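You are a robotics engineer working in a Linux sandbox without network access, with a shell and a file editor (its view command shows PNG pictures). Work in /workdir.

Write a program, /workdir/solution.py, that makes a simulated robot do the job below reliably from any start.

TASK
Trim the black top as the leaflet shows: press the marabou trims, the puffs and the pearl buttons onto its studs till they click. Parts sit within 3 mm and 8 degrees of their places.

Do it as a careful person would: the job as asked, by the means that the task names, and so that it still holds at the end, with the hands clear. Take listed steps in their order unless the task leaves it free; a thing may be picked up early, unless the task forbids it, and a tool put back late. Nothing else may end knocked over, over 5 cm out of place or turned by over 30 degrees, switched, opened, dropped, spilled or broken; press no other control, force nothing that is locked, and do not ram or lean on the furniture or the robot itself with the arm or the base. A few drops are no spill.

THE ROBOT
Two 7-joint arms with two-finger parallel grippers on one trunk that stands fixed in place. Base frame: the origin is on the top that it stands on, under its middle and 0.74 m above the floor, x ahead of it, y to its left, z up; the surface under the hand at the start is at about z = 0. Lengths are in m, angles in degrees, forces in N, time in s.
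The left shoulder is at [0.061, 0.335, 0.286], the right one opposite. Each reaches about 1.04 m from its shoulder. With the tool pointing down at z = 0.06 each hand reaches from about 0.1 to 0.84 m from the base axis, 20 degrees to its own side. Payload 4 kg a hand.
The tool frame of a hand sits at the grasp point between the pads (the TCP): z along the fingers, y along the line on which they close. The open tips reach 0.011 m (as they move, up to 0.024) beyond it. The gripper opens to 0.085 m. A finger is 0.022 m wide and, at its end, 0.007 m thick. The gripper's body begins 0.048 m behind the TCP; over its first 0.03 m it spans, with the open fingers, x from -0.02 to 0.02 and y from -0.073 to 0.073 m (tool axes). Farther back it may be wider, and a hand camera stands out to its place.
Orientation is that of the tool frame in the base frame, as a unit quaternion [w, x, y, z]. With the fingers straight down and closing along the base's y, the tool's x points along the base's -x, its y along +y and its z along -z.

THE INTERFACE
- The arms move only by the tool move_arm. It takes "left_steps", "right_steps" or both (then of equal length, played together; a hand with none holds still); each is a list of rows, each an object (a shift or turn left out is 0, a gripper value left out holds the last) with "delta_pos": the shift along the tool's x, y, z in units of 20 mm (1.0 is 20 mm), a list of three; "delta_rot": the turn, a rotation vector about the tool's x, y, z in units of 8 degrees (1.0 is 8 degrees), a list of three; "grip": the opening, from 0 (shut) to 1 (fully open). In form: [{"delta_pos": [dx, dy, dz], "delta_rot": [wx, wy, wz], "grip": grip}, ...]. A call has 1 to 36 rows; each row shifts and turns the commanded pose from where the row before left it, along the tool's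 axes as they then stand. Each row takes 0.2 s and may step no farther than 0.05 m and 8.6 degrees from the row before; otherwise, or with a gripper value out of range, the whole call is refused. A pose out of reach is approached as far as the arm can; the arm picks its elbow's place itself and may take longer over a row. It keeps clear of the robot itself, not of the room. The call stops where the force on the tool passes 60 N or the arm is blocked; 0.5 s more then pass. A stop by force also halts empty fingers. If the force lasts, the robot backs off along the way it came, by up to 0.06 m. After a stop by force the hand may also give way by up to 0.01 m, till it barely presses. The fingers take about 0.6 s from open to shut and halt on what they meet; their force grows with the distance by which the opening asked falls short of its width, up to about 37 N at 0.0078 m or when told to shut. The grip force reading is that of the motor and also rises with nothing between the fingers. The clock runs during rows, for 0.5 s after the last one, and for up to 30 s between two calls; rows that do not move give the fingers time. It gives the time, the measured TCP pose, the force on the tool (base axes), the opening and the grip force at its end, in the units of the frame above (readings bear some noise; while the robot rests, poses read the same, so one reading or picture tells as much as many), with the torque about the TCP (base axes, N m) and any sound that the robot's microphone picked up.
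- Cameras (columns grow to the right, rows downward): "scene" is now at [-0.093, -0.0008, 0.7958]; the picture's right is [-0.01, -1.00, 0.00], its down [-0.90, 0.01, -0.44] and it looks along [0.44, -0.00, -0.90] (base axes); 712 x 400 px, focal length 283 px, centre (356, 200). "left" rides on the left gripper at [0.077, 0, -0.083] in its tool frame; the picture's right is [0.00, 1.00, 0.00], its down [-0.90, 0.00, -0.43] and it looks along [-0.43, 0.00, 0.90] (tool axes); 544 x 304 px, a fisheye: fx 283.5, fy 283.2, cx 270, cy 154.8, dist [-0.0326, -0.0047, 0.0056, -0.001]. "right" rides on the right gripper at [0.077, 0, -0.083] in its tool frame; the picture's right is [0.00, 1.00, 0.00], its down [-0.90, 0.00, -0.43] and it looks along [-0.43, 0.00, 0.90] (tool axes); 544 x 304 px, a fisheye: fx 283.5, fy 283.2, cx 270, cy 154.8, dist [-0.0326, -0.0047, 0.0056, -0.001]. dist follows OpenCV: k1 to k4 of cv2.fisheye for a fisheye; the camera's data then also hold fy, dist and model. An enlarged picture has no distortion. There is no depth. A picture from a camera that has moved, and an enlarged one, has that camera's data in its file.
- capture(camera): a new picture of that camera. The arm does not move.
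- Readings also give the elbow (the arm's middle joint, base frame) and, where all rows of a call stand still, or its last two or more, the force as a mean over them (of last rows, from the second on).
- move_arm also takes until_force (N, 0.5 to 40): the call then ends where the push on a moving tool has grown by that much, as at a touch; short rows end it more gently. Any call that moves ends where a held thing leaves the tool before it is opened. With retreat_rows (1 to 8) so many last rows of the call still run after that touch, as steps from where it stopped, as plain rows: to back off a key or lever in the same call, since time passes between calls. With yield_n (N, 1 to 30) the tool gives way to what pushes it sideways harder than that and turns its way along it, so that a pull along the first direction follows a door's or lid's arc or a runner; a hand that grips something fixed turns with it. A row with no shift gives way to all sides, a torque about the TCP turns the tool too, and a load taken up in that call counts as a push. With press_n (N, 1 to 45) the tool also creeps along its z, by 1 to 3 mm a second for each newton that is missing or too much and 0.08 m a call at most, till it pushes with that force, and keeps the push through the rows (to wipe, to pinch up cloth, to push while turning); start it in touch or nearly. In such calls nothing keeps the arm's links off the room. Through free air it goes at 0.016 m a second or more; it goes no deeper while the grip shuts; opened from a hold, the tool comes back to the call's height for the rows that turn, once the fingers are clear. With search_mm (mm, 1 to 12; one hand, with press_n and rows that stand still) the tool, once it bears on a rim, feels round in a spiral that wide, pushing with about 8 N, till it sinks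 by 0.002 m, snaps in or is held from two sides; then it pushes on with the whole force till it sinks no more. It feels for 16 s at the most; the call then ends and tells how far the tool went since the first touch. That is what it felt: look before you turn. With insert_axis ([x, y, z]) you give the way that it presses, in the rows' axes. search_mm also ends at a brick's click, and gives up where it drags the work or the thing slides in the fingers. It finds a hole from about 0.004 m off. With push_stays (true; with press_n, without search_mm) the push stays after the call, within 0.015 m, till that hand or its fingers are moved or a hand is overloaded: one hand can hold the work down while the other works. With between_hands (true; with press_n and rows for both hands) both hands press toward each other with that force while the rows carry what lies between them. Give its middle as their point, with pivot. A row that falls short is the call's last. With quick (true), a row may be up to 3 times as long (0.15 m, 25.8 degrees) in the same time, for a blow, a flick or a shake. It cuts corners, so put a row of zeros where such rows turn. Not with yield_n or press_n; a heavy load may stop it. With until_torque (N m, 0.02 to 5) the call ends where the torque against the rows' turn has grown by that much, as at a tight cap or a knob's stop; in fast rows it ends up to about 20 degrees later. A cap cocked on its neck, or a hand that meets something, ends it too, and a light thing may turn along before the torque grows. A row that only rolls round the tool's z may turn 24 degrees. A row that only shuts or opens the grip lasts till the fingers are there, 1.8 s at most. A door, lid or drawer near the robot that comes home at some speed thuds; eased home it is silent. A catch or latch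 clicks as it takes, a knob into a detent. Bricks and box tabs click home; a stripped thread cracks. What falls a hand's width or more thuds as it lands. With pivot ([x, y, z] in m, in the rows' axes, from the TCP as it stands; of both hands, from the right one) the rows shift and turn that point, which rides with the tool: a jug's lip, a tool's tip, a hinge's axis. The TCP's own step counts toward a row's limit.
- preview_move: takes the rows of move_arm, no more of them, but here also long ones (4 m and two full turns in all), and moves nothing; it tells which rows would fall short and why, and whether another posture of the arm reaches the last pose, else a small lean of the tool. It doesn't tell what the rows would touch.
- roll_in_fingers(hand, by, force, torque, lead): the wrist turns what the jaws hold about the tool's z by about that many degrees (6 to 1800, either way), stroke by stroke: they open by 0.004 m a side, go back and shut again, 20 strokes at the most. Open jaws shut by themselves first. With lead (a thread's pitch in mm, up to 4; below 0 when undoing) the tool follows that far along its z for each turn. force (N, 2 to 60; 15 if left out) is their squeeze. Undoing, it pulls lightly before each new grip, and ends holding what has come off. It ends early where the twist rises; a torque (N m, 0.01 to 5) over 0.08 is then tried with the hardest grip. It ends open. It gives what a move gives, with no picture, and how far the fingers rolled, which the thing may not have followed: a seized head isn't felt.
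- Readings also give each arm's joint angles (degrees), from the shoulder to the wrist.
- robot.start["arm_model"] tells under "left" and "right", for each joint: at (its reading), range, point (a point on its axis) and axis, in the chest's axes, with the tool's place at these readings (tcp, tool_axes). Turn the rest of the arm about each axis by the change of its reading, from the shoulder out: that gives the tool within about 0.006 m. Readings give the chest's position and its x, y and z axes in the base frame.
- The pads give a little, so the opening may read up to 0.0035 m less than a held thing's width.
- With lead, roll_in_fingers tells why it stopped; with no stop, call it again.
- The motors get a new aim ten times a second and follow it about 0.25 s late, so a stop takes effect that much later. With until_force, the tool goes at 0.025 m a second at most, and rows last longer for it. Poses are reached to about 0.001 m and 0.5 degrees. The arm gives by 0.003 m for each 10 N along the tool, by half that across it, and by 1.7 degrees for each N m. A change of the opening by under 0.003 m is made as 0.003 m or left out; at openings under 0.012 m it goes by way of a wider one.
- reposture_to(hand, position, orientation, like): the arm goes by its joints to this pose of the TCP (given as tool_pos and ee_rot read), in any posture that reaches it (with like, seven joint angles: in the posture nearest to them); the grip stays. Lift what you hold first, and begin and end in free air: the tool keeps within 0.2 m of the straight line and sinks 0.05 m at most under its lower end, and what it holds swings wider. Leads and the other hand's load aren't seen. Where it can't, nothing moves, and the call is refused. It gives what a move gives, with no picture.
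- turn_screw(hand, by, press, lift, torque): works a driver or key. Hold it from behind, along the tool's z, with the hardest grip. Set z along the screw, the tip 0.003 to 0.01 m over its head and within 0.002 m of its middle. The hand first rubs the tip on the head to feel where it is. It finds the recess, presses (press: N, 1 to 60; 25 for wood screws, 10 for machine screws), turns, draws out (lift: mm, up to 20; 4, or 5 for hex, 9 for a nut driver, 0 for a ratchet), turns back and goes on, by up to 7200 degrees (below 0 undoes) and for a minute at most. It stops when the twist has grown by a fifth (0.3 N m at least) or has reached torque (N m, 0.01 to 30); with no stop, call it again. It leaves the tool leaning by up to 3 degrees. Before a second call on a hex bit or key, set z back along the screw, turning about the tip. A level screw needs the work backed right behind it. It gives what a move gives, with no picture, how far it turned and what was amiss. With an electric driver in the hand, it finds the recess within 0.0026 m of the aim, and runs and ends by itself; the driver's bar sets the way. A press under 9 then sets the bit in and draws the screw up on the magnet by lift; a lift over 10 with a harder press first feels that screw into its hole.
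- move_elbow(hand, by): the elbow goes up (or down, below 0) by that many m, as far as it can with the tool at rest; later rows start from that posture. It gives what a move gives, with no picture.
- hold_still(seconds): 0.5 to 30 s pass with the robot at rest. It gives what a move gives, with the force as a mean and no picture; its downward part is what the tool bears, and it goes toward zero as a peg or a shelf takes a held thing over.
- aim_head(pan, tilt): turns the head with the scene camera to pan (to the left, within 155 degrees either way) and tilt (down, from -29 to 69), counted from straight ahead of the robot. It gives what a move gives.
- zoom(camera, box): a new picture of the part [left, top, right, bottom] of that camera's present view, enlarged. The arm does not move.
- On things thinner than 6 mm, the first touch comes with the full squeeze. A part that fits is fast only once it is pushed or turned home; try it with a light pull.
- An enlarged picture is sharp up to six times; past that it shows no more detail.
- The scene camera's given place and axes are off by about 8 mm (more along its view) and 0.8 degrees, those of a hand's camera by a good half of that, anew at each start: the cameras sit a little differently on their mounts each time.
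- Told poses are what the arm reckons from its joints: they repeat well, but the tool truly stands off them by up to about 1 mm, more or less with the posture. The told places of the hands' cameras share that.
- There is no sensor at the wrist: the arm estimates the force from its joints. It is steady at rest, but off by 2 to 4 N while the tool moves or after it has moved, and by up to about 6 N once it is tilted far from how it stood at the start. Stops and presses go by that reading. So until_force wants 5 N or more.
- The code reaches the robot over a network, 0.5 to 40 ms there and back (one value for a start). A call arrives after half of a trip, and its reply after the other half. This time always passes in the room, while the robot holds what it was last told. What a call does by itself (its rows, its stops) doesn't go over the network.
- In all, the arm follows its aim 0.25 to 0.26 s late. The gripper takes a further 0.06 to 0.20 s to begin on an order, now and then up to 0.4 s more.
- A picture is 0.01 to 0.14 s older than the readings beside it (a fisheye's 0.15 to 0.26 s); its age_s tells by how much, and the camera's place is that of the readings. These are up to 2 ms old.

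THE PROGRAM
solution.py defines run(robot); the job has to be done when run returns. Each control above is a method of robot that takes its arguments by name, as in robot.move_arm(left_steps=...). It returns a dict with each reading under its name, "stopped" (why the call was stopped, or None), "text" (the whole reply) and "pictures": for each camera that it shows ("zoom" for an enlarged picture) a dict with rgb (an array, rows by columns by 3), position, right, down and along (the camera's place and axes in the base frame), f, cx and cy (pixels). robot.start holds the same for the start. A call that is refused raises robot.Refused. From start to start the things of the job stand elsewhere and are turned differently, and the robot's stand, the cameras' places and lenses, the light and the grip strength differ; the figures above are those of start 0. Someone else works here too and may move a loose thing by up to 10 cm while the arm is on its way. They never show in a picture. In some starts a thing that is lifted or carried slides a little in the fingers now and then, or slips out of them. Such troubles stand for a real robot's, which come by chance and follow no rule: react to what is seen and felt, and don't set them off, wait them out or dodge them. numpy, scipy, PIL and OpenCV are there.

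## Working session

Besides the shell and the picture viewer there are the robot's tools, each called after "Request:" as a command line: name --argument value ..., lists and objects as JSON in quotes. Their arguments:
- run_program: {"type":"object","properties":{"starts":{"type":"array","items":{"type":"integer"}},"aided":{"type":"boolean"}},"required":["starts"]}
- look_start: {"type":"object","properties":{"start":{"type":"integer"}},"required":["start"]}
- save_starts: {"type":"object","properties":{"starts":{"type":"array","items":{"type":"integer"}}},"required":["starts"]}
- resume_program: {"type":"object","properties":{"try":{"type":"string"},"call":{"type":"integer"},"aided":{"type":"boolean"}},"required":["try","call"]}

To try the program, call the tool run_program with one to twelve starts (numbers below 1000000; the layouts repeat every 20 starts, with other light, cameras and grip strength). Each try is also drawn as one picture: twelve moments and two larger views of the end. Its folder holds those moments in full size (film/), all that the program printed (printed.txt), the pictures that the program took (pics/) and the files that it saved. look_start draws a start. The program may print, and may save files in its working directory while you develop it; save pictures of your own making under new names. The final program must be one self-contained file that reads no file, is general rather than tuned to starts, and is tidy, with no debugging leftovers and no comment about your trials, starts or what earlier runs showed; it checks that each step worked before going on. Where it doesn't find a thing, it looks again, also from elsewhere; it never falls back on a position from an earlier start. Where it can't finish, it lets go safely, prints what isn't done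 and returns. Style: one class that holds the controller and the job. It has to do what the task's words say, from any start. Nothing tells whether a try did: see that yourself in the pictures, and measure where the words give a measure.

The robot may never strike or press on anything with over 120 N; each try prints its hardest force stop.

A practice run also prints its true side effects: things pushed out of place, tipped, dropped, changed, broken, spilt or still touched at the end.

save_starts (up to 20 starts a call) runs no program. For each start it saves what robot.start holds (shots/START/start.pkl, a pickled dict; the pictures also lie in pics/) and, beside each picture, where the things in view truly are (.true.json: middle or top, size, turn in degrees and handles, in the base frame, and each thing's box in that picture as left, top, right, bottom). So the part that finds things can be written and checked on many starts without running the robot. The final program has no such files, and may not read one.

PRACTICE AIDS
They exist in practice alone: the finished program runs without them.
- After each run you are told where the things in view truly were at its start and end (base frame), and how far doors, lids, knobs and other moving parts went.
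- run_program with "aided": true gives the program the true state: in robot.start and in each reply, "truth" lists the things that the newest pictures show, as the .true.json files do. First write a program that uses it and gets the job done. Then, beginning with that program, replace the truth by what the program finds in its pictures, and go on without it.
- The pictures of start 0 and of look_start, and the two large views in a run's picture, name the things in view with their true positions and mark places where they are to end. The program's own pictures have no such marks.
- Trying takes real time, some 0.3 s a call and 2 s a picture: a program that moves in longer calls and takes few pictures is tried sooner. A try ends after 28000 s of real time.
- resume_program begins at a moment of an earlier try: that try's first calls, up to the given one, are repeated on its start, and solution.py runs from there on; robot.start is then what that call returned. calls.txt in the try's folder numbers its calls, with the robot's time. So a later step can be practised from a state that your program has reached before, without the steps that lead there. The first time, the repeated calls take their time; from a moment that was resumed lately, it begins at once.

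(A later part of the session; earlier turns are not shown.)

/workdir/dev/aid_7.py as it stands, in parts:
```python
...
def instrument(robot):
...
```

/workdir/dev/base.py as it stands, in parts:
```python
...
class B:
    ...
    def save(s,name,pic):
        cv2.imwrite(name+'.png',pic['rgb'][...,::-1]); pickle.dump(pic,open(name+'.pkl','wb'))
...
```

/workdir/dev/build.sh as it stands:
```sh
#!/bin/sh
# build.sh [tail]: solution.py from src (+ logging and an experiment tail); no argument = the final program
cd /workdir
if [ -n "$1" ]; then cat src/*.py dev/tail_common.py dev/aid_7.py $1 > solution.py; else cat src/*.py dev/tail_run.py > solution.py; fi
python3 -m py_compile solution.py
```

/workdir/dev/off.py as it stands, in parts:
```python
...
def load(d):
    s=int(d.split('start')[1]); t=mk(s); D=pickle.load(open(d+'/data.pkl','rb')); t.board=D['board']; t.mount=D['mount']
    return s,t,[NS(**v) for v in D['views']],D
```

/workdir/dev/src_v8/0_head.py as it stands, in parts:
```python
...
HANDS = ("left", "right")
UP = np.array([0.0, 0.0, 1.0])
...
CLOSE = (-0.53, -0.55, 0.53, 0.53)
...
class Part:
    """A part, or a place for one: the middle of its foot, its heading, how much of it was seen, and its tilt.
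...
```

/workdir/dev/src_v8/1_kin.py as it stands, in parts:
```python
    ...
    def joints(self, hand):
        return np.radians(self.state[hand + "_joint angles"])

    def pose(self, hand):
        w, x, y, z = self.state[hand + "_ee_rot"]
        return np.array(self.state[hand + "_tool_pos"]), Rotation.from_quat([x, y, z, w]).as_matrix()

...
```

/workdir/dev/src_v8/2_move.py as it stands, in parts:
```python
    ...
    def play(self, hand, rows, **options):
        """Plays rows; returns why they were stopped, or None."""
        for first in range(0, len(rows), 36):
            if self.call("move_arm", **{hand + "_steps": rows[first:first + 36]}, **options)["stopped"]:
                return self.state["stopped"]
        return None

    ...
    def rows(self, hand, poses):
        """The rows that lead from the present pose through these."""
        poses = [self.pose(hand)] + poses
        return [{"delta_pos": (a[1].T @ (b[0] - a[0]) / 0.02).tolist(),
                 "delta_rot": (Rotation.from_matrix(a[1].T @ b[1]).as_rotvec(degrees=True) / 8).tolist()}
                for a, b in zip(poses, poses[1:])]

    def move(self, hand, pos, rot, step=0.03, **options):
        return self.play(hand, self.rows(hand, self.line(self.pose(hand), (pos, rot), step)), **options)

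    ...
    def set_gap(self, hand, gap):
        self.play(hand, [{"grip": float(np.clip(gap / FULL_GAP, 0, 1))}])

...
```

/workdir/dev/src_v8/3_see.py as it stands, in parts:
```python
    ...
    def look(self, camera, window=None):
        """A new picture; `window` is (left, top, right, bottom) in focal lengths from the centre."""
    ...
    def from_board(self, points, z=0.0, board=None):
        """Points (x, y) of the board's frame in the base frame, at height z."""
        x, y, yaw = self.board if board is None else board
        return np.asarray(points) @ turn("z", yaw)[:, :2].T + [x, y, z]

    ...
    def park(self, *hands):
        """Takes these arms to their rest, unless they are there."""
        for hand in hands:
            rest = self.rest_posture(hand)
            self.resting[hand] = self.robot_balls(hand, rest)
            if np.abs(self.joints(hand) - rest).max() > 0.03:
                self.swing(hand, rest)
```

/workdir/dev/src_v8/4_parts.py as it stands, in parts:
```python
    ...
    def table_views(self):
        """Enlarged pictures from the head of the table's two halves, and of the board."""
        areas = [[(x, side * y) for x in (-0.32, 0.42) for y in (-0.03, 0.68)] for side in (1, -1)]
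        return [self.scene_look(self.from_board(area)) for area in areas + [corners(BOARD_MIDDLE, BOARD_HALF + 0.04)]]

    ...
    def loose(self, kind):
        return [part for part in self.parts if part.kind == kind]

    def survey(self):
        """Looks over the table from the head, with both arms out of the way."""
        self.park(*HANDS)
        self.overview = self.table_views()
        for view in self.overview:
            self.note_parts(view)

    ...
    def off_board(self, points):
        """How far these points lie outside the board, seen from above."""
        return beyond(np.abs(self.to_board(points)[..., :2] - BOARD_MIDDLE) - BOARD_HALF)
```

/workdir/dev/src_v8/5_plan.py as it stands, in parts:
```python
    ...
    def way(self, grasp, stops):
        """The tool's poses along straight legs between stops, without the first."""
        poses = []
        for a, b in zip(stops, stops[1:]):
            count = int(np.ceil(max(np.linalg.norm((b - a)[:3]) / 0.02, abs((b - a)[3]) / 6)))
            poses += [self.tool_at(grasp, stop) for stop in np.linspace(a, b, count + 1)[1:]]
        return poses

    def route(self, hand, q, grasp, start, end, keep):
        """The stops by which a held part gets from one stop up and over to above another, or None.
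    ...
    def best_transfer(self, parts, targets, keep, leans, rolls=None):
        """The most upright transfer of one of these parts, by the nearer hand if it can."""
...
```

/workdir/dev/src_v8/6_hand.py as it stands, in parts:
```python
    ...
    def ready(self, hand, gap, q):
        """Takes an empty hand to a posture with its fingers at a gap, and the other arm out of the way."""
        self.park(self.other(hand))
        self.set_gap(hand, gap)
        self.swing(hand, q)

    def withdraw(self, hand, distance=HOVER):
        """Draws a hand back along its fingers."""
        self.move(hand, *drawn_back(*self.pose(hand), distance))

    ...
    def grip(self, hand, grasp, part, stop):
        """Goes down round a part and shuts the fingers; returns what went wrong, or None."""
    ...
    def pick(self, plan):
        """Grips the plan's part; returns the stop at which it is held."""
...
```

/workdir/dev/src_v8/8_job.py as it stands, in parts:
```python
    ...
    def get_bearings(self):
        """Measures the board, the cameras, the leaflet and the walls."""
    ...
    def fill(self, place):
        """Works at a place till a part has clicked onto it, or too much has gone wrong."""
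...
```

View /workdir/runs/050_start130/film.png

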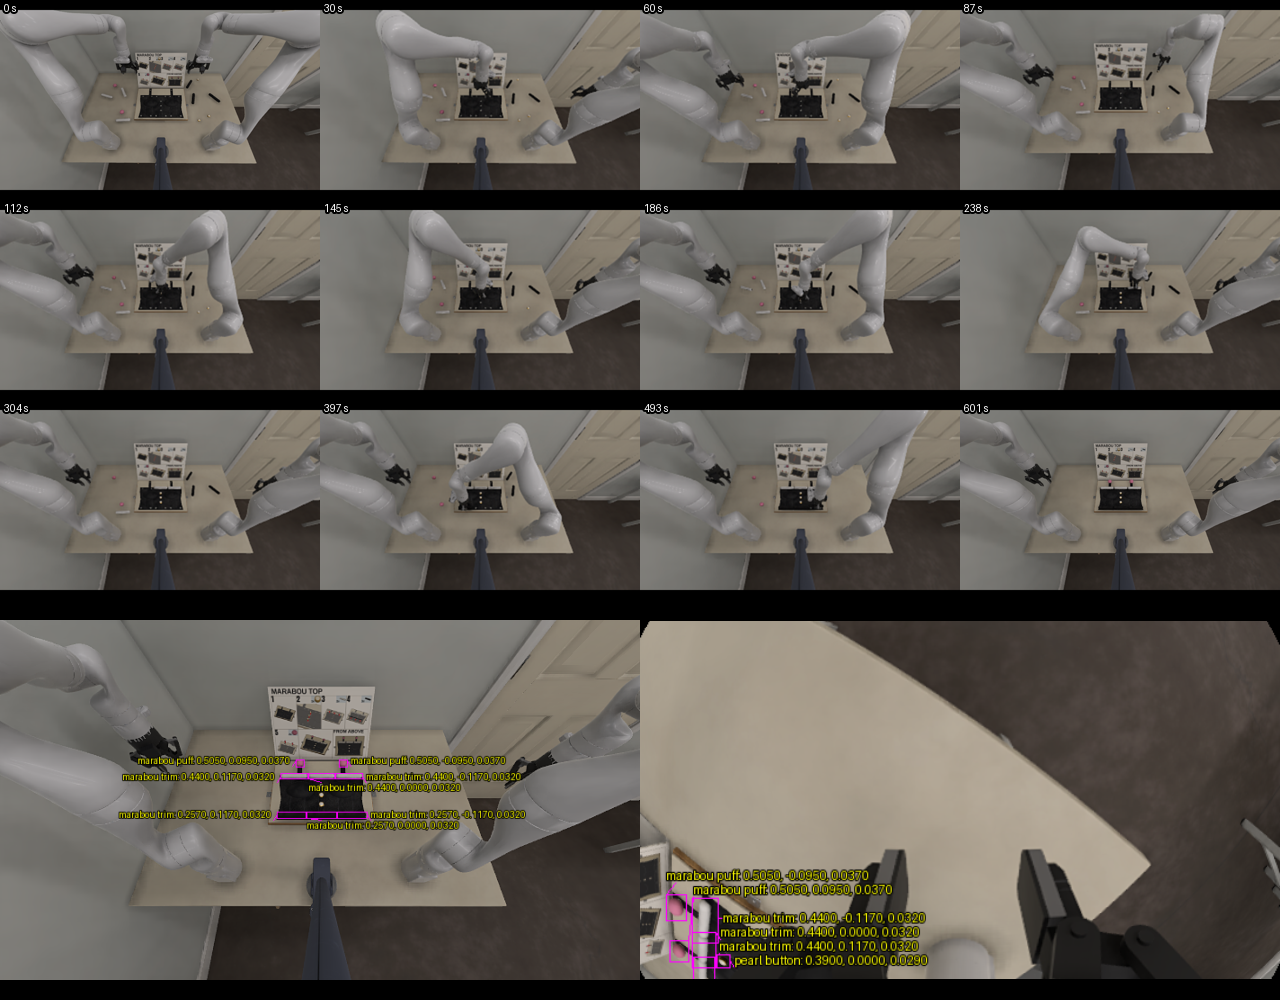

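```bash
cd /workdir; ls runs/050_start135/film runs/050_start128/film; cat src/7_stray*
```

```text
runs/050_start128/film:
00_0s.png
01_45s.png
02_74s.png
03_107s.png
04_165s.png
05_208s.png
06_298s.png
07_373s.png
08_530s.png
09_744s.png
10_831s.png
11_947s.png

runs/050_start135/film:
00_0s.png
01_30s.png
02_60s.png
03_96s.png
04_123s.png
05_156s.png
06_196s.png
07_244s.png
08_304s.png
09_429s.png
10_532s.png
11_628s.png

    # ------------------------------------------------------------------ parts that have slipped

    def ground_height(self, points):
        """The height of what lies under these points: table, board, cups or parts."""
        x, y, _ = self.to_board(points).T
        bulge = 1 - np.sum(((np.column_stack([x, np.abs(y)]) - CUP_MIDDLE[:2]) / CUP_HALF[:2]) ** 2, axis=1)
        heights = [(self.off_board(points) < 0) * (BOARD_Z + CUP_HALF[2] * np.sqrt(np.maximum(bulge, 0)))]
        for part in self.parts + self.placed:
            shape = KINDS[part.kind]
            over = self.part_clearance(points * [1, 1, 0] + UP * (part.pos[2] + shape.waist), part) < -0.003
            heights.append(over * (part.pos[2] + shape.outline[-1][1] - 0.002))
        return np.max(heights, axis=0)

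    def rest_line(self, part):
        """The height and the slope of a part's foot where it has come down on uneven ground."""
        steps = np.linspace(0.001, KINDS[part.kind].half + 0.004, 12)[:, None]
        reach = steps * turn("z", part.yaw)[:, 0]
        ahead, behind = self.ground_height(part.pos + reach)[:, None], self.ground_height(part.pos - reach)
        slopes = (ahead - behind) / (steps + steps.T)
        levels = ahead - slopes * steps
        return levels.max(), slopes.flat[levels.argmax()]

    def forget_glimpses(self):
        """Forgets slipped parts that were seen only in part at the board's rim: they may not lie on the table."""
        self.parts = [part for part in self.parts if part.tilt is not None or part.whole > 0.9
                      or self.off_board(self.outline(part)).min() > 0.015]

    def novelty(self, view, before, kind):
        """How surely each pixel shows a part of this kind that is new since an earlier picture, and not a known one."""
        self.read_colours(view)
        now, then = (np.log(cv2.GaussianBlur(shot.rgb.astype(np.float32), (0, 0), 1.5) + 6) for shot in (view, before))
        change = now - then
        change -= np.median(change[~view.foreign], axis=0)
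        known = self.silhouette(view, [self.outline(part) for part in self.parts])
        known = ndimage.binary_dilation(known, iterations=3)
        return np.clip(np.abs(change).max(axis=2) / 0.2, 0, 1) * (view.masks[kind] & ~view.foreign & ~known)

    def find_stray(self, kind):
        """A part that has come to lie on the board or against something, as the head's pictures show it; or None."""
        grid = self.board_grid(np.arange(TABLE_FRONT, 0.4, 0.0015), np.arange(TABLE_RIGHT, 0.65, 0.0015), 0.025)
        maps = np.zeros((*grid.shape[:2], 3), np.float32)
        for view, before in zip(self.overview, self.before):
            seen = self.sample(view, np.dstack([
                self.novelty(view, before, kind), cv2.GaussianBlur(self.brightness(view), (0, 0), 1.0),
                ndimage.binary_erosion(before.masks["black trim"], iterations=3)]).astype(np.float32), grid)
            maps = np.where(np.isnan(seen), maps, seen)
        evidence, shade, cloth = maps.transpose(2, 0, 1)
        score, part = self.match_shape(kind, grid, [(evidence, -1, -0.002, 1)])
        if score < 0.35:
            return None
        if kind == "black trim":
            # On the black cloth its shadow is all that is new; the trim itself shows by its even shade and dark edge.
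            outward = self.part_clearance(grid + UP * TRIM.waist, part)
            near = ndimage.find_objects(np.int8(outward < 0.03))[0]
            shade = np.clip(shade - np.median(shade[outward < 0]), -0.4, 0.25)
            part = self.match_shape(kind, grid[near], [
                ((evidence * (outward < 0.015))[near], -1, -0.002, 1),
                ((np.abs(shade - 0.08) * cloth)[near], -0.007, -0.003, -3),
                ((shade * cloth)[near], -0.0005, 0.002, -3)])[1]
        shape, sides = KINDS[kind], np.array([1, -1])
        pixels = self.project(self.scene_view, part.pos + np.outer(sides * shape.half, turn("z", part.yaw)[:, 0]))
        for _ in range(3):
            level, slope = self.rest_line(part)
            heights = level + sides[:, None] * slope * shape.half + shape.waist + 0.001
            ends = self.on_level(self.scene_view, pixels, heights)
            part = Part(kind, np.r_[ends.mean(axis=0)[:2], level], heading(ends[0] - ends[1]), tilt=None)
        return part

    def rescue(self, part):
        """Takes a stray part, as low down as there is room for the fingers, to where it can be looked at."""
        if self.leeway(part, part) < 0.006 and self.way_out(part):
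            return self.shove(part)
        lowest = max(min(part.pos[2], BOARD_Z), part.pos[2] - 0.008) - 0.007 * (len(self.misses) % 2)
        levels = np.arange(max(lowest, 0), part.pos[2] + 0.0075, 0.0035)
        plan = self.fetch_plan([replace(part, pos=np.r_[part.pos[:2], level]) for level in levels], self.handy)
        return self.carry_out(plan) if plan else self.shove(part)

    # ------------------------------------------------------------------ parts that have toppled

    def lane(self, part, length=0.08):
        """A hand, its posture above a trim, and the side toward which there is room to roll the trim; or None."""
        for hand, side, camera in itertools.product(self.nearer_hands(part.pos), (90, 270), (0, 180)):
            way, rot = turn("z", part.yaw + side)[:, 0], pointing_down(part.yaw + side + camera)
            stages = [replace(part, pos=part.pos + way * ahead) for ahead in np.linspace(0.015, length - 0.005, 5)]
            if min(self.leeway(stage, part) for stage in stages) < 0.005:
                continue
            poses = [(part.pos + way * ahead + UP * height, rot) for ahead, height in (
                (0, 0.12), (-0.008, 0.08), (-0.008, 0.033), (length / 2, 0.033), (length, 0.033), (length, 0.08),
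                (length - 0.02, 0.12))]
            q = self.posture(hand, *poses[0])
            if q is not None and self.trace(hand, q, poses, 0.0, KEEP) is not None:
                return hand, q, side
        return None

    def touch_top(self, hand, spot, rot):
        """Brings the shut finger tips down on a trim over a spot of the table; returns the height of its top."""
        self.move(hand, spot + UP * (TIP + 0.03), rot)
        if not self.feel(hand, spot + UP * (TIP + 0.009), rot):
            self.withdraw(hand)
            raise RuntimeError("the trim isn't felt where it was seen")
        return self.pose(hand)[0][2] - TIP

    def ease_up(self, hand):
        """Lifts the finger tips off a trim, so slowly that it doesn't spring away."""
        pos, rot = self.pose(hand)
        self.move(hand, pos + UP * 0.014, rot, 0.0008)

    def stroke(self, hand, spot, rot, travel):
        """Bears on a trim over a spot of the table, and draws the finger tips across it."""
        self.touch_top(hand, spot, rot)
        start = self.pose(hand)[0] - UP * 0.0015
        self.play(hand, self.rows(hand, self.line((start, rot), (start + travel, rot), 0.002)))
        self.ease_up(hand)

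    def way_out(self, part):
        """A short lane for a trim that lies on the table, or None."""
        return self.lane(part, 0.035) if KINDS[part.kind].half and part.pos[2] < 0.005 else None

    def shove(self, part):
        """Rolls or drags a trim away from what it lies against, as the fingers can't get round it."""
        lane = self.way_out(part)
        if not lane:
            raise RuntimeError(f"the {part.kind} can't be reached")
        hand, q, side = lane
        way = turn("z", part.yaw + side)[:, 0]
        self.ready(hand, 0, q)
        self.parts = [other for other in self.parts if other is not part]
        self.stroke(hand, part.pos * [1, 1, 0] + 0.002 * way, self.pose(hand)[1], 0.03 * way - 0.001 * UP)
        self.withdraw(hand)
        self.lose(part.kind, "was pushed out of a tight spot")

    def roll_up(self, part, hand, q, side):
        """Rolls a trim under the finger tips, like a pencil, till its height shows that it stands on its sockets.

        On its back it is lower than upright, and on its side higher. From its back it is tipped by its far edge.
        """
        self.ready(hand, 0, q)
        camera = heading(self.pose(hand)[1][:, 0]) - part.yaw
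        for _ in range(7):
            part = self.sight(hand, part, 0.03)
            way, rot = turn("z", part.yaw + side)[:, 0], pointing_down(part.yaw + camera)
            excess = self.touch_top(hand, part.pos, rot) - TRIM.outline[-1][1]
            self.ease_up(hand)
            if -0.002 < excess < 0.0013:
                part.tilt = 0
                return self.withdraw(hand)
            ahead, length, descent = (0.013, 0.014, 0.0045) if excess < 0 else (-0.006, 0.032, 0.001)
            self.stroke(hand, part.pos + ahead * way, rot, length * way - descent * UP)
            part.pos = part.pos + 0.5 * length * way
            self.move(hand, part.pos + UP * 0.12, rot)
        raise RuntimeError(f"the {part.kind} won't roll upright")

    def viewpoints(self, part):
        """A hand, and its postures that look at a part aslant from all round; None if there is no room for them."""
        for hand in self.nearer_hands(part.pos):
            postures = []
            for side in (0, 120, 240):
                for pitch, swivel in itertools.product((-22, -10), (0, 15, -15, 30, -30)):
                    rot = pointing_down(side + swivel, pitch)
                    q = self.posture(hand, part.pos + UP * 0.01 - rot @ [-0.01, 0, 0.1], rot)
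                    if q is not None and self.clearance(hand, q, FULL_GAP, self.resting[self.other(hand)]) > KEEP:
                        postures.append(q)
                        break
                else:
                    break
            else:
                return hand, sorted(postures, key=lambda q: q[6])
        return None

    def fit_lie(self, views, part):
        """The largest area of its colour that a round part explains in these views if it lies so, and where."""
        shape = KINDS[part.kind]
        facing = turn("z", part.yaw) @ turn("y", part.tilt)
        ring = np.array([turn("z", angle)[:, 0] for angle in range(0, 360, 20)])
        body, cap = (np.vstack([ring * radius + UP * (z - shape.outline[-1][1] / 2) for radius, z in rings]) @ facing.T
                     for rings in (shape.body, shape.cap))
        middle = part.pos - UP * np.r_[body, cap][:, 2].min()
        span = np.arange(-0.025, 0.025, 0.0005)
        grid, area = middle + lattice(span, span), 0.0
        for view in views:
            drawn = self.silhouette(view, [middle + body])
            if cap.mean(axis=0) @ (view.position - middle) > 0:
                drawn &= ~self.silhouette(view, [middle + cap])
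            rows, columns = ndimage.find_objects(np.int8(self.silhouette(view, [middle + body, middle + cap])))[0]
            anchor = self.project(view, middle).round().astype(int) - [columns.start, rows.start]
            votes = np.float32(np.where(view.masks[part.kind], 1, -1) * ~view.hidden)
            votes = cv2.filter2D(votes, -1, np.float32(drawn[rows, columns]), anchor=anchor.tolist())
            pixel = np.linalg.norm(middle - view.position) / view.f
            area += np.nan_to_num(self.sample(view, votes, grid)) * pixel ** 2
        return area.max(), replace(part, pos=grid.reshape(-1, 3)[area.argmax()] * [1, 1, 0], whole=1.0)

    def inspect(self, part, hand, postures):
        """Looks at a round part from all round, to learn where and which way up it lies."""
        views, shape = [], KINDS[part.kind]
        for q in postures:
            self.ready(hand, FULL_GAP, q)
            views.append(self.look(hand, CLOSE))
            self.read_colours(views[-1])
        self.parts.remove(part)
        level = [(0, 0), (0, 180)]
        for lies in (level, level + list(itertools.product(range(0, 360, 12), shape.tilts))):
            area, part = max((self.fit_lie(views, replace(part, yaw=yaw, tilt=tilt)) for yaw, tilt in lies),
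                             key=lambda fit: fit[0])
        if area < 1.5 * shape.radius ** 2:
            raise RuntimeError(f"the {part.kind} isn't seen where it lay")
        self.parts = [other for other in self.parts if self.part_clearance(part.pos, other) > 0.002] + [part]
        self.note(f"the {part.kind} lies {'toppled' if part.tilt else 'upright'}")

    def turning(self, part, pose, swing):
        """The tool's poses that lift a toppled round part a little and swing it toward upright."""
        middle = part.pos + UP * (KINDS[part.kind].radius - 0.002)
        rotvecs = np.linspace(0, -swing, 14)[:, None] * turn("z", part.yaw)[:, 1]
        return [(middle + UP * 0.012 + swung @ (pose[0] - middle), swung @ pose[1])
                for swung in Rotation.from_rotvec(rotvecs, degrees=True).as_matrix()]

    def turn_plan(self, part):
        """A plan to grip a toppled round part with a leaning hand that ends leaning the other way, or None."""
        for leans, hand, sign in itertools.product(KINDS[part.kind].leans, self.nearer_hands(part.pos), (1, -1)):
            lean, counter = np.multiply(leans, min(part.tilt / 90, 1))
            grasp, swing = self.make_grasp(part.kind, sign * lean, 0, 0, 0.014), lean + counter
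            for pick in sorted(self.stances(hand, grasp, part, grasp.gap, KEEP), key=lambda stance: stance.cost):
                start = self.tool_at(grasp, np.r_[part.pos, pick.yaw])
                for yaw in (pick.yaw, pick.yaw + 180) if part.tilt == 180 else (part.yaw,):
                    poses = self.turning(replace(part, yaw=yaw), start, swing)
                    pos, rot = poses[-1]
                    poses.append(drawn_back(pos, rot, HOVER))
                    if (-rot[2, 2] > np.cos(np.radians(counter + 2))
                            and self.fingers_fit((pos - UP * 0.002, rot), grasp.gap, part)
                            and self.trace(hand, pick.q, poses, grasp.gap, KEEP) is not None):
                        return SimpleNamespace(hand=hand, grasp=grasp, part=part, pick=pick, yaw=yaw, swing=swing)
        return None

    def turn_over(self, plan):
        """Grips a toppled round part, swings it toward upright and sets it down again."""
        hand, grasp = plan.hand, plan.grasp
        part = Part(grasp.kind, self.pick(plan)[:3], plan.yaw, tilt=None)
        self.carry(hand, grasp, self.turning(part, self.pose(hand), plan.swing))
        self.set_down(hand, grasp, 0.02)
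        self.parts.append(part)

    def handy(self, part):
        """Whether a part could be stood up where it lies, even if it lay a little askew."""
        askew = [replace(part, yaw=part.yaw + swivel) for swivel in (0, -7, 7)]
        if KINDS[part.kind].half:
            return all(map(self.lane, askew))
        return self.viewpoints(part) and (not part.tilt or all(map(self.turn_plan, askew)))

    def stand_up(self, part):
        """One step toward having a part upright: rolls, inspects or turns it, or makes room for that."""
        if KINDS[part.kind].half:
            lane = self.lane(part)
            if lane:
                return self.roll_up(part, *lane)
        elif part.tilt is None:
            viewpoints = self.viewpoints(part)
            if viewpoints:
                return self.inspect(part, *viewpoints)
        else:
            plan = self.turn_plan(part)
            if plan:
                return self.turn_over(plan)
        plan = self.fetch_plan([part], self.handy)
        return self.carry_out(plan) if plan else self.shove(part)
```

```bash
cd /workdir && python3 - <<'E'
import cv2,glob,numpy as np,json
ims=[]
for s in (130,135):
    f=sorted(glob.glob(f'runs/050_start{s}/pics/*_zoom.png'))
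    calls=[l.split() for l in open(f'runs/050_start{s}/calls.txt') if 'zoom' in l]
    sc=[x for x in f if json.load(open(x[:-3]+'json'))['position'][2]>.7]
    im=cv2.imread(sc[-1]); print(im.shape); ims.append(cv2.resize(im,(640,int(640*im.shape[0]/im.shape[1]))))
    e=cv2.imread(sorted(glob.glob(f'runs/050_start{s}/film/*'))[-1]); print(e.shape)
    h,w=e.shape[:2]; ims.append(cv2.resize(e[int(h*.33):int(h*.63),int(w*.38):int(w*.62)],(640,450),interpolation=cv2.INTER_CUBIC))
H=450
ims=[cv2.resize(i,(640,H)) for i in ims]
cv2.imwrite('v/a.png',np.vstack([np.hstack(ims[:2]),np.hstack(ims[2:])]))
f=sorted(glob.glob('runs/050_start128/pics/*_zoom.png'))
calls=[l.split() for l in open('runs/050_start128/calls.txt') if 'zoom' in l]
for x,c in zip(f,calls):
    if 335<float(c[1])<780: print(c[0],c[1],x[-12:-9],np.round(json.load(open(x[:-3]+'json'))['position'],3).tolist(),end='; ')
E
```

```text
(400, 712, 3)
(400, 640, 3)
(400, 712, 3)
(400, 640, 3)
210 337.3 243 [0.64, -0.44, 0.186]; 214 341.7 247 [0.64, -0.44, 0.111]; 217 343.9 250 [0.64, -0.44, 0.111]; 222 359.2 256 [-0.091, -0.002, 0.798]; 223 359.2 257 [-0.091, -0.002, 0.798]; 224 359.2 258 [-0.091, -0.002, 0.798]; 226 360.3 260 [-0.091, -0.002, 0.798]; 227 360.3 261 [-0.091, -0.002, 0.798]; 228 360.3 262 [-0.091, -0.002, 0.798]; 233 374.2 268 [0.242, -0.034, 0.207]; 241 381.9 276 [0.242, -0.033, 0.222]; 244 386.9 279 [-0.091, -0.002, 0.798]; 245 387.0 280 [-0.091, -0.002, 0.798]; 246 387.0 281 [-0.091, -0.002, 0.798]; 249 388.8 284 [-0.091, -0.002, 0.798]; 250 388.8 285 [-0.091, -0.002, 0.798]; 251 388.8 286 [-0.091, -0.002, 0.798]; 256 407.7 292 [0.199, -0.033, 0.197]; 264 415.5 300 [0.196, -0.034, 0.211]; 267 422.2 304 [-0.091, -0.002, 0.798]; 268 422.2 305 [-0.091, -0.002, 0.798]; 269 422.2 306 [-0.091, -0.002,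 0.798]; 272 424.0 309 [-0.091, -0.002, 0.798]; 273 424.0 310 [-0.091, -0.002, 0.798]; 274 424.0 311 [-0.091, -0.002, 0.798]; 279 441.6 316 [0.243, 0.12, 0.207]; 286 448.5 324 [0.243, 0.12, 0.221]; 289 457.5 327 [-0.091, -0.002, 0.798]; 290 457.6 328 [-0.091, -0.002, 0.798]; 291 457.6 329 [-0.091, -0.002, 0.798]; 294 459.3 332 [-0.091, -0.002, 0.798]; 295 459.4 333 [-0.091, -0.002, 0.798]; 296 459.4 334 [-0.091, -0.002, 0.798]; 301 477.6 340 [0.2, -0.058, 0.197]; 308 484.3 347 [0.196, -0.059, 0.211]; 311 490.9 350 [-0.091, -0.002, 0.798]; 312 490.9 351 [-0.091, -0.002, 0.798]; 313 490.9 352 [-0.091, -0.002, 0.798]; 316 492.7 355 [-0.091, -0.002, 0.798]; 317 492.7 356 [-0.091, -0.002, 0.798]; 318 492.8 357 [-0.091, -0.002, 0.798]; 323 506.3 363 [0.244, -0.059, 0.207]; 330 513.3 370 [0.244, -0.058, 0.221]; 333 518.4 373 [-0.091, -0.002, 0.798]; 334 518.4 374 [-0.091, -0.002, 0.798]; 335 518.4 375 [-0.091, -0.002, 0.798]; 337 519.4 377 [-0.091, -0.002, 0.798]; 338 519.5 378 [-0.091, -0.002, 0.798]; 339 519.5 379 [-0.091, -0.002, 0.798]; 344 537.7 385 [0.2, -0.009, 0.197]; 351 544.4 392 [0.197, -0.009, 0.211]; 354 551.2 395 [-0.091, -0.002, 0.798]; 355 551.2 396 [-0.091, -0.002, 0.798]; 356 551.2 397 [-0.091, -0.002, 0.798]; 359 553.0 400 [-0.091, -0.002, 0.798]; 360 553.0 401 [-0.091, -0.002, 0.798]; 361 553.0 402 [-0.091, -0.002, 0.798]; 366 570.1 408 [0.244, 0.145, 0.208]; 373 576.9 415 [0.244, 0.145, 0.221]; 376 585.8 418 [-0.091, -0.002, 0.798]; 377 585.8 419 [-0.091, -0.002, 0.798]; 378 585.9 420 [-0.091, -0.002, 0.798]; 381 587.6 423 [-0.091, -0.002, 0.798]; 382 587.6 424 [-0.091, -0.002, 0.798]; 383 587.7 425 [-0.091, -0.002, 0.798]; 388 605.3 431 [0.2, -0.075, 0.197]; 395 612.1 438 [0.196, -0.076, 0.21]; 398 618.6 441 [-0.091, -0.002, 0.798]; 399 618.6 442 [-0.091,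 -0.002, 0.798]; 400 618.6 443 [-0.091, -0.002, 0.798]; 403 620.4 446 [-0.091, -0.002, 0.798]; 404 620.5 447 [-0.091, -0.002, 0.798]; 405 620.5 448 [-0.091, -0.002, 0.798]; 410 633.8 454 [0.269, -0.017, 0.207]; 423 660.2 467 [0.311, -0.347, 0.186]; 427 664.5 471 [0.312, -0.346, 0.111]; 430 666.7 475 [0.311, -0.347, 0.112]; 433 673.3 478 [0.258, -0.007, 0.158]; 436 675.1 481 [0.283, -0.007, 0.159]; 448 693.7 493 [-0.091, -0.002, 0.798]; 449 693.8 494 [-0.091, -0.002, 0.798]; 450 693.8 495 [-0.091, -0.002, 0.798]; 455 700.0 500 [0.356, -0.41, 0.158]; 459 704.6 505 [0.335, -0.416, 0.086]; 462 706.6 508 [0.335, -0.416, 0.086]; 465 712.8 511 [0.258, 0.05, 0.132]; 468 714.7 514 [0.283, 0.051, 0.133]; 481 743.7 528 [-0.091, -0.002, 0.798]; 482 743.8 529 [-0.091, -0.002, 0.798]; 483 743.8 530 [-0.091, -0.002, 0.798]; 488 750.9 535 [0.377, 0.331, 0.204]; 494 762.5 541 [-0.091, -0.002, 0.798]; 495 762.5 542 [-0.091, -0.002, 0.798]; 496 762.6 543 [-0.091, -0.002, 0.798]; 501 774.8 548 [0.202, 0.309, 0.186]; 
```

View /workdir/v/a.png

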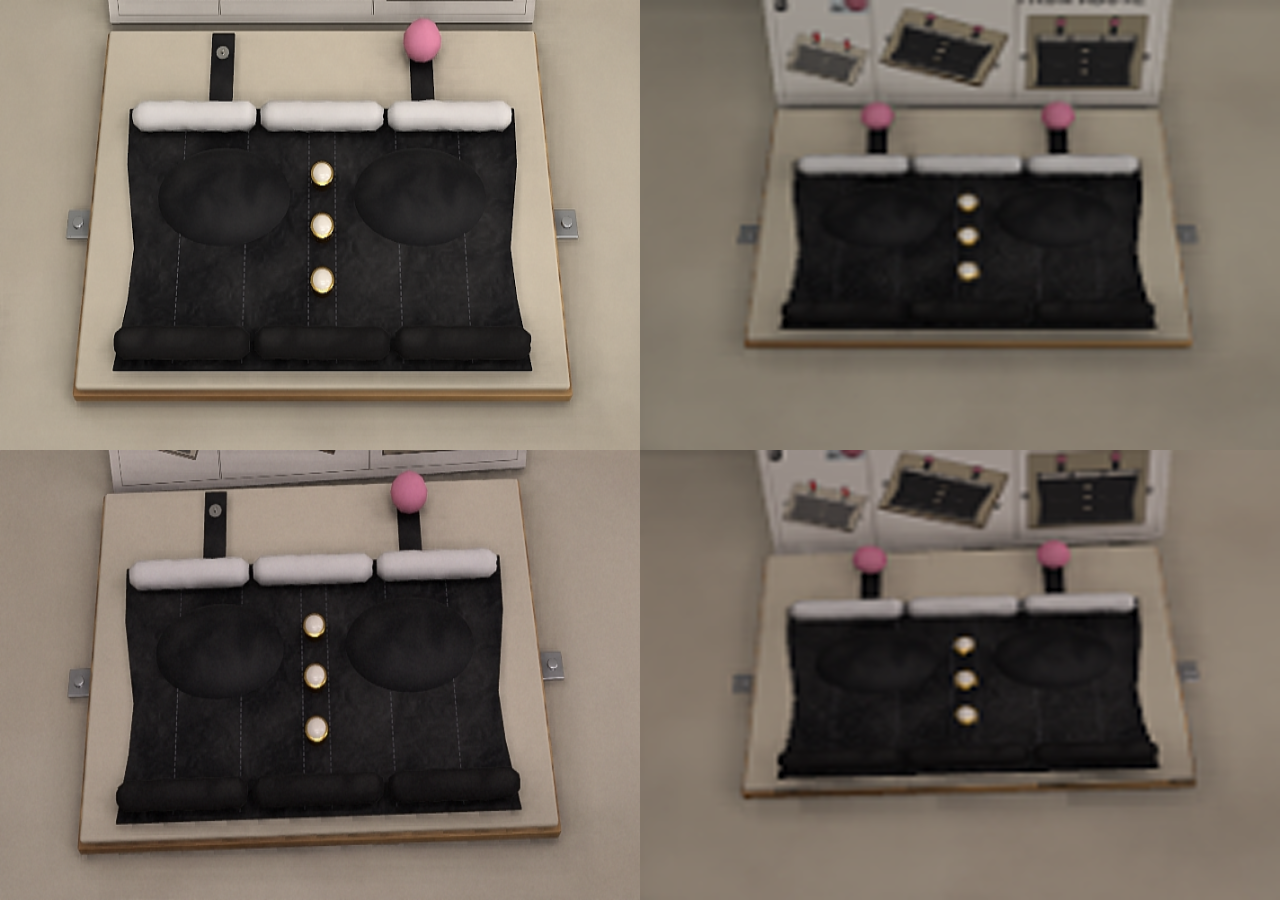

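```bash
cd /workdir && P=runs/050_start128/pics; python3 - <<'E'
import cv2,numpy as np
P='/workdir/runs/050_start128/pics/%03d_zoom.png'
ims=[]
for n in (262,268,276,292,448,454):
    im=cv2.imread(P%n); im=(255*(im/255.)**0.55).astype(np.uint8)
    h,w=im.shape[:2]; s=min(640/w,400/h); im=cv2.resize(im,None,fx=s,fy=s); c=np.zeros((400,640,3),np.uint8); c[:im.shape[0],:im.shape[1]]=im[:400,:640]
    cv2.putText(c,str(n),(5,20),0,.7,(0,255,255),2); ims.append(c)
cv2.imwrite('/workdir/v/a.png',np.vstack([np.hstack(ims[i:i+2]) for i in (0,2,4)]))
E
```

```text
(no output)
```

View /workdir/v/a.png

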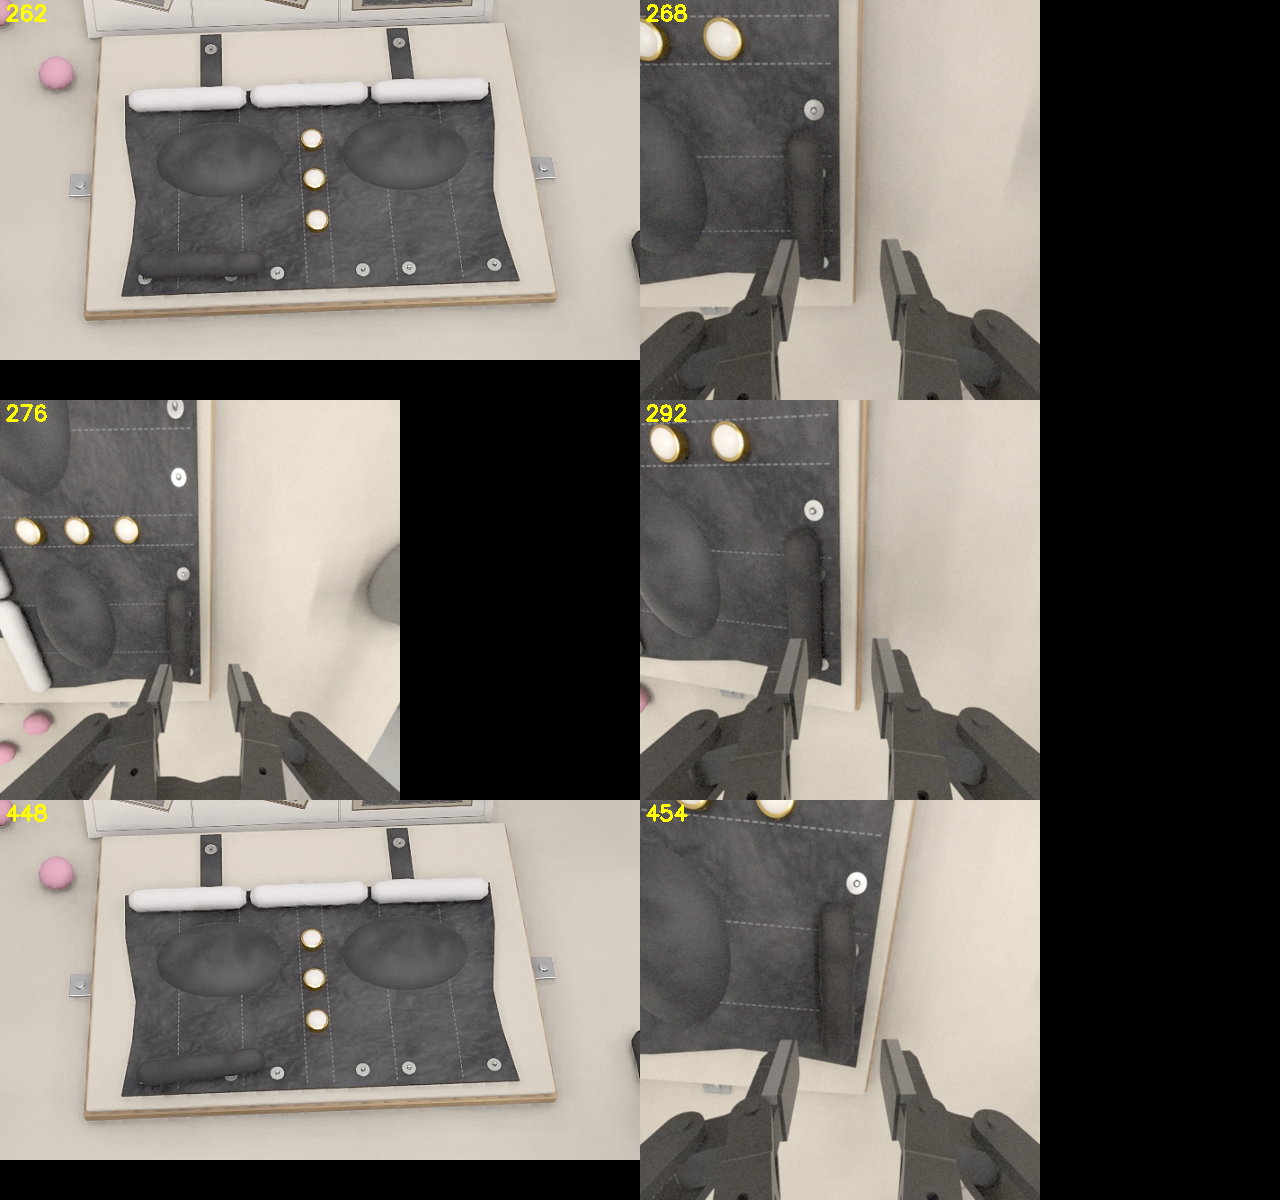

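```bash
cd /workdir/dev && ls; grep -l "find_stray" t*.py; cat off.py; cat aid_11.py; cat $(grep -l "find_stray" t*.py | tail -1)
```

```text
aid_1.py
aid_10.py
aid_11.py
aid_12.py
aid_13.py
aid_14.py
aid_15.py
aid_16.py
aid_17.py
aid_2.py
aid_3.py
aid_4.py
aid_5.py
aid_6.py
aid_7.py
aid_8.py
aid_9.py
ba.py
base.py
build.sh
e1.py
e2.py
e3.py
e40.py
e50.py
e51.py
e52.py
ed.py
final_v6.py
final_v7.py
final_v8.py
kin.py
mc.pkl
off.py
old_5_plan.py
ortho.py
sheet.py
src_v1
src_v2
src_v3
src_v4
src_v5
src_v6
src_v7
src_v8
sum.py
sum2.py
sumroll.py
t1.py
t10.py
t11.py
t12.py
t13.py
t14.py
t15.py
t16.py
t17.py
t18.py
t19.py
t2.py
t20.py
t21.py
t22.py
t23.py
t24.py
t25.py
t26.py
t27.py
t28.py
t3.py
t30.py
t31.py
t32.py
t33.py
t34.py
t35.py
t36.py
t37.py
t38.py
t39.py
t4.py
t40.py
t41.py
t42.py
t43.py
t44.py
t45.py
t46.py
t47.py
t48.py
t49.py
t5.py
t50.py
t6.py
t6b.py
t7.py
t8.py
t9.py
tail_common.py
tail_run.py
tile.py
vw.py
t19.py
t28.py
t34.py
t35.py
import sys,pickle,json,glob,numpy as np,cv2,importlib
from types import SimpleNamespace as NS
src=''.join(open(f).read() for f in sorted(glob.glob('/workdir/src/*.py')))
S=NS(); g={'__name__':__name__}; exec(compile(src,'src','exec'),g); globals().update({k:v for k,v in g.items() if not k.startswith('__')})
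np.set_printoptions(precision=4,suppress=True,linewidth=170)
def mk(s): return TopTrimmer(NS(start=pickle.load(open(f'/workdir/shots/{s%20}/start.pkl','rb')),Refused=ValueError))
def truth(s):
    th={}
    for c in ('scene','left','right'):
        for t in json.load(open(f'/workdir/shots/{s%20}/pics/000_{c}.true.json'))['things']: th[(t['name'],tuple(t['centre']))]=t
    return list(th.values())
def load(d):
    s=int(d.split('start')[1]); t=mk(s); D=pickle.load(open(d+'/data.pkl','rb')); t.board=D['board']; t.mount=D['mount']
    return s,t,[NS(**v) for v in D['views']],D
# stress test: the harness lets go of the part at a random moment of the main carry
def run(robot):
    t=instrument(robot)
    rng=np.random.default_rng(int(abs(robot.start['pictures']['scene']['rgb'].astype(int).sum())))
    oc=t.carry; count={}
    def carry(hand,grasp,poses):
        key=len(t.placed)
        if len(poses)>6 and count.get(key,0)<1 and len(poses)!=14 and rng.random()<0.6:
            count[key]=1
            k=int(rng.integers(2,len(poses)))
            rows=t.rows(hand,poses)[:k+2]
            rows[k-1]['grip']=(t.gap(hand)+0.006)/FULL_GAP
            t.play(hand,rows); t.play(hand,[{}]*2); t.set_gap(hand,0)
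            t.note(f"DROP {grasp.kind} at {t.pose(hand)[0]} {k}/{len(poses)} gap {t.gap(hand)}")
            if t.holds(hand): return oc(hand,grasp,poses[k+1:] or poses[-1:])
            try: t.check_hold(hand,grasp)
            finally:
                t.look('scene',(-.8,-.6,.8,.6))
                print('      LIES',[(x['centre'],x['yaw'],x['tilt']) for x in t.last['truth'] or [] if grasp.kind.split()[-1] in x['name'] and 'leaf' not in x['name'] and np.linalg.norm(np.array(x['centre'][:2])-t.pose(hand)[0][:2])<0.12 and not any(np.linalg.norm(p.pos[:2]-x['centre'][:2])<.003 for p in t.placed)],'board',t.board[:2])
        return oc(hand,grasp,poses)
    t.carry=carry
    try: t.work()
    except Exception: print(traceback.format_exc())
    t.save()
from t28 import *
ims=[]
for name,i in (('035s25',188),('036s26',208),('035s25',159)):
    t,V=ld(name); kind='black trim'
    for v in V[1:7]: t.read_colours(v)
    t.parts=[Part(**p) for p in V[i-1].parts]; t.placed=[Part(**p) for p in V[i-1].placed]
    sc=[j for j in range(i) if V[j].camera=='scene']; t.scene_view=V[sc[-1]]
    t.dropped={kind}; t.astray=True; t.overview=[V[j] for j in sc[-3:]]
    first=[j for j in sc if len(V[j].placed)==len(V[i-1].placed) and j>11][:3]; t.before=[V[j] for j in first]
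    for v in t.overview+t.before: t.read_colours(v)
    for v in t.overview: t.note_parts(v)
    t.forget_glimpses(); ms=t.match_shape; L=[]
    def m2(k,g,l):
        r=ms(k,g,l); L.append((g,l,r)); return r
    t.match_shape=m2; p=t.find_stray(kind)
    g,l,r=L[1]; row=[]
    pic=t.sample(t.overview[2],t.overview[2].rgb.astype('f4'),g); pic=np.clip(np.nan_to_num(pic)/255,0,1)**.5*255
    for im in (pic[...,::-1],np.dstack([l[0][0]*255]*3),np.dstack([(l[1][0]+.4)/.65*255]*3)):
        im=cv2.resize(im.astype('u1'),(450,450))
        for q,c in ((L[0][2][1],(0,0,255)),(r[1],(0,255,0))):
            e=cv2.resize((t.part_clearance(g+UP*.008,q)<0).astype('u1'),(450,450)); cs,_=cv2.findContours(e,0,1); cv2.drawContours(im,cs,-1,c,1)
        row.append(im)
    ims.append(np.hstack(row)); print(name,L[0][2][0],r[0])
cv2.imwrite('/workdir/v/a.png',np.vstack(ims))
```

```bash
cd /workdir && cat dev/t28.py | head -30; cat dev/tail_common.py; cat > dev/aid_18.py <<'E'
# data set: a black trim is let go over the board again and again
def run(robot):
    t=instrument(robot); S=[]
    rng=np.random.default_rng(int(abs(robot.start['pictures']['scene']['rgb'].astype(int).sum())))
    kind='black trim'
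    try:
        t.get_bearings()
        for p in t.places[:3]: t.fill(p)
        if rng.random()<.5: t.fill(t.places[6+int(rng.integers(3))])
        t.survey(); first=len(t.log)-3; t.before=t.overview
        part=min(t.loose(kind),key=lambda p:np.linalg.norm(p.pos-t.from_board((0,-.3))))
        for n in range(11):
            plan=None
            for _ in range(12):
                hem=rng.random()<.45
                xy=(rng.uniform(-.135,-.08),rng.uniform(-.17,.17)) if hem else (rng.uniform(-.12,.08),rng.uniform(-.19,.19))
                target=Part(kind,t.from_board(xy,0.05),90+rng.uniform(-15,15) if hem else rng.uniform(0,180))
                t.astray=part.pos[2]>0.005
                plan=t.best_transfer([replace(part,pos=part.pos+UP*dz) for dz in ((0,.003,.007) if t.astray else (0,))],[target],.008,(0,10))
                if plan: break
            if not plan: print('no plan'); break
            hand,grasp=plan.hand,plan.grasp
            t.ready(hand,grasp.gap,plan.pick.hover)
            if S:
                pos,rot=t.pose(hand); t.move(hand,pos+rot[:,1]*rng.uniform(-.015,.015),rot); t.look(hand,CLOSE); S[-1]['hand']=len(t.log)-1; t.move(hand,pos,rot)
            start=np.r_[plan.part.pos,plan.pick.yaw]
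            plan.part.tilt=None
            trouble=t.grip(hand,grasp,plan.part,start)
            if trouble: print(trouble); t.set_gap(hand,grasp.gap); t.withdraw(hand)
            else:
                t.parts=[p for p in t.parts if np.linalg.norm((p.pos-part.pos)[:2])>.01]
                stops=t.route(hand,t.joints(hand),grasp,start,np.r_[target.pos,plan.put.yaw],.004)
                if stops: t.play(hand,t.rows(hand,t.way(grasp,stops)))
                t.set_gap(hand,.032); t.withdraw(hand)
            t.park(*HANDS); t.overview=t.table_views()
            new=[x for x in t.last['truth'] or [] if 'trim' in x['name'] and 'leaf' not in x['name'] and t.off_board(np.array([x['centre']]))[0]<.02 and not any(np.linalg.norm(p.pos[:2]-x['centre'][:2])<.003 for p in t.placed)]
            if not new: print('lost'); break
            x=min(new,key=lambda x:np.linalg.norm(np.array(x['centre'][:2])-target.pos[:2]))
            S.append(dict(first=first,now=len(t.log)-3,truth=x)); print('SAMPLE',x['centre'],x['yaw'],x['tilt'],x['foot_top_z'])
            part=Part(kind,np.r_[x['centre'][:2],max(x['centre'][2]-.0105,0)],x['yaw'])
    except Exception: print(traceback.format_exc())
    pickle.dump(S,open('samples.pkl','wb'))
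    t.save(); print(len(S),'samples')
E
sh dev/build.sh dev/aid_18.py
```

```text
from vw import *
def prep(d,i):
    t,V=ld(d)
    for v in V[1:7]: t.read_colours(v)
    t.parts=[Part(**p) for p in V[i].parts]; t.placed=[Part(**p) for p in V[i].placed]; t.places=list(t.placed)
    for h in HANDS: t.resting[h]=t.robot_balls(h,t.rest_posture(h))
    t.scene_view=[v for v in V[:i] if v.camera=='scene'][-1]
    return t,V
if __name__=='__main__':
  for d,i,c in (('030s23',65,(.349,-.224)),('030s52',43,(.499,-.217)),('030s25',65,(.328,-.321)),('030s49',50,(.375,-.215))):
    t,V=prep(d,i); W=V[i:i+3]
    for v in W: t.read_colours(v)
    part=Part('button',np.r_[c,0]); shape=BUTTON; level=[(0,0),(0,180)]
    for lies in (level, level + list(itertools.product(range(0, 360, 12), shape.tilts))):
        area,part=max([t.fit_lie(W, replace(part, yaw=yaw, tilt=tilt)) for yaw, tilt in lies],key=lambda f:f[0])
    print(d,round(area/1e-4,2),part,[(x['centre'],x['tilt']) for x in W[0].truth if 'button' in x['name'] and x['centre'][2]<.02])
  for d,i,kind in (('030s23',65,'button'),('030s52',43,'button'),('030s23',299,'puff'),('030s49',233,'puff'),('030s54',154,'white trim'),('030s40',135,'white trim')):
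    t,V=prep(d,i); t.dropped={kind}; t.astray=True
    sc=[j for j in range(i) if V[j].camera=='scene']
    t.overview=[V[j] for j in sc[-3:]]
    first=[j for j in sc if len(V[j].placed)==len(V[i].placed)][:3]; t.before=[V[j] for j in first]
    for v in t.overview: t.note_parts(v)
    t.forget_glimpses(); ms=t.match_shape
    def m2(k,g,l):
        r=ms(k,g,l); print('   score',round(r[0],2)); return r
    t.match_shape=m2
    p=t.find_stray(kind); t.match_shape=ms
    print(d,p,[(x['centre'],x['yaw'],x['tilt']) for x in V[i-1].truth if kind.split()[-1] in x['name'][-6:] and p and np.linalg.norm(x['centre'][:2]-p.pos[:2])<.03])
    t.carry_out=lambda P: print('   plan',P.hand,P.part.pos,Rotation.from_matrix(pointing_down(0).T@P.grasp.rot).as_euler('YXZ',degrees=True).round()[:2],P.grasp.pos,P.pick.yaw,P.target.pos,P.keep)
    try: t.rescue(p)

import pickle
def dsave(name,pic,**k):
    cv2.imwrite(name+'.png',pic['rgb'][...,::-1]); pickle.dump({**pic,**k},open(name+'.pkl','wb'))
def js(t,h,tag=''):
    L=t.state; print(tag,L[h+'_tool_pos'],'F',L[h+'_wrist_force'],'T',L[h+'_ft_torque'],'gap',L[h+'_finger_gap'],'t',L['t'],[l[:60] for l in L['text'].split('\n') if not any(l.startswith(k) for k in('left','right','t:','chest','head','stops so'))])
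def tr(r,name,near):
    for t in r.get('truth',[]):
        if name in t['name'] and np.linalg.norm(np.array(t['centre'][:2])-near[:2])<0.05: print('   truth',t['centre'],t['yaw'],t['tilt'],t['foot_top_z'])
```

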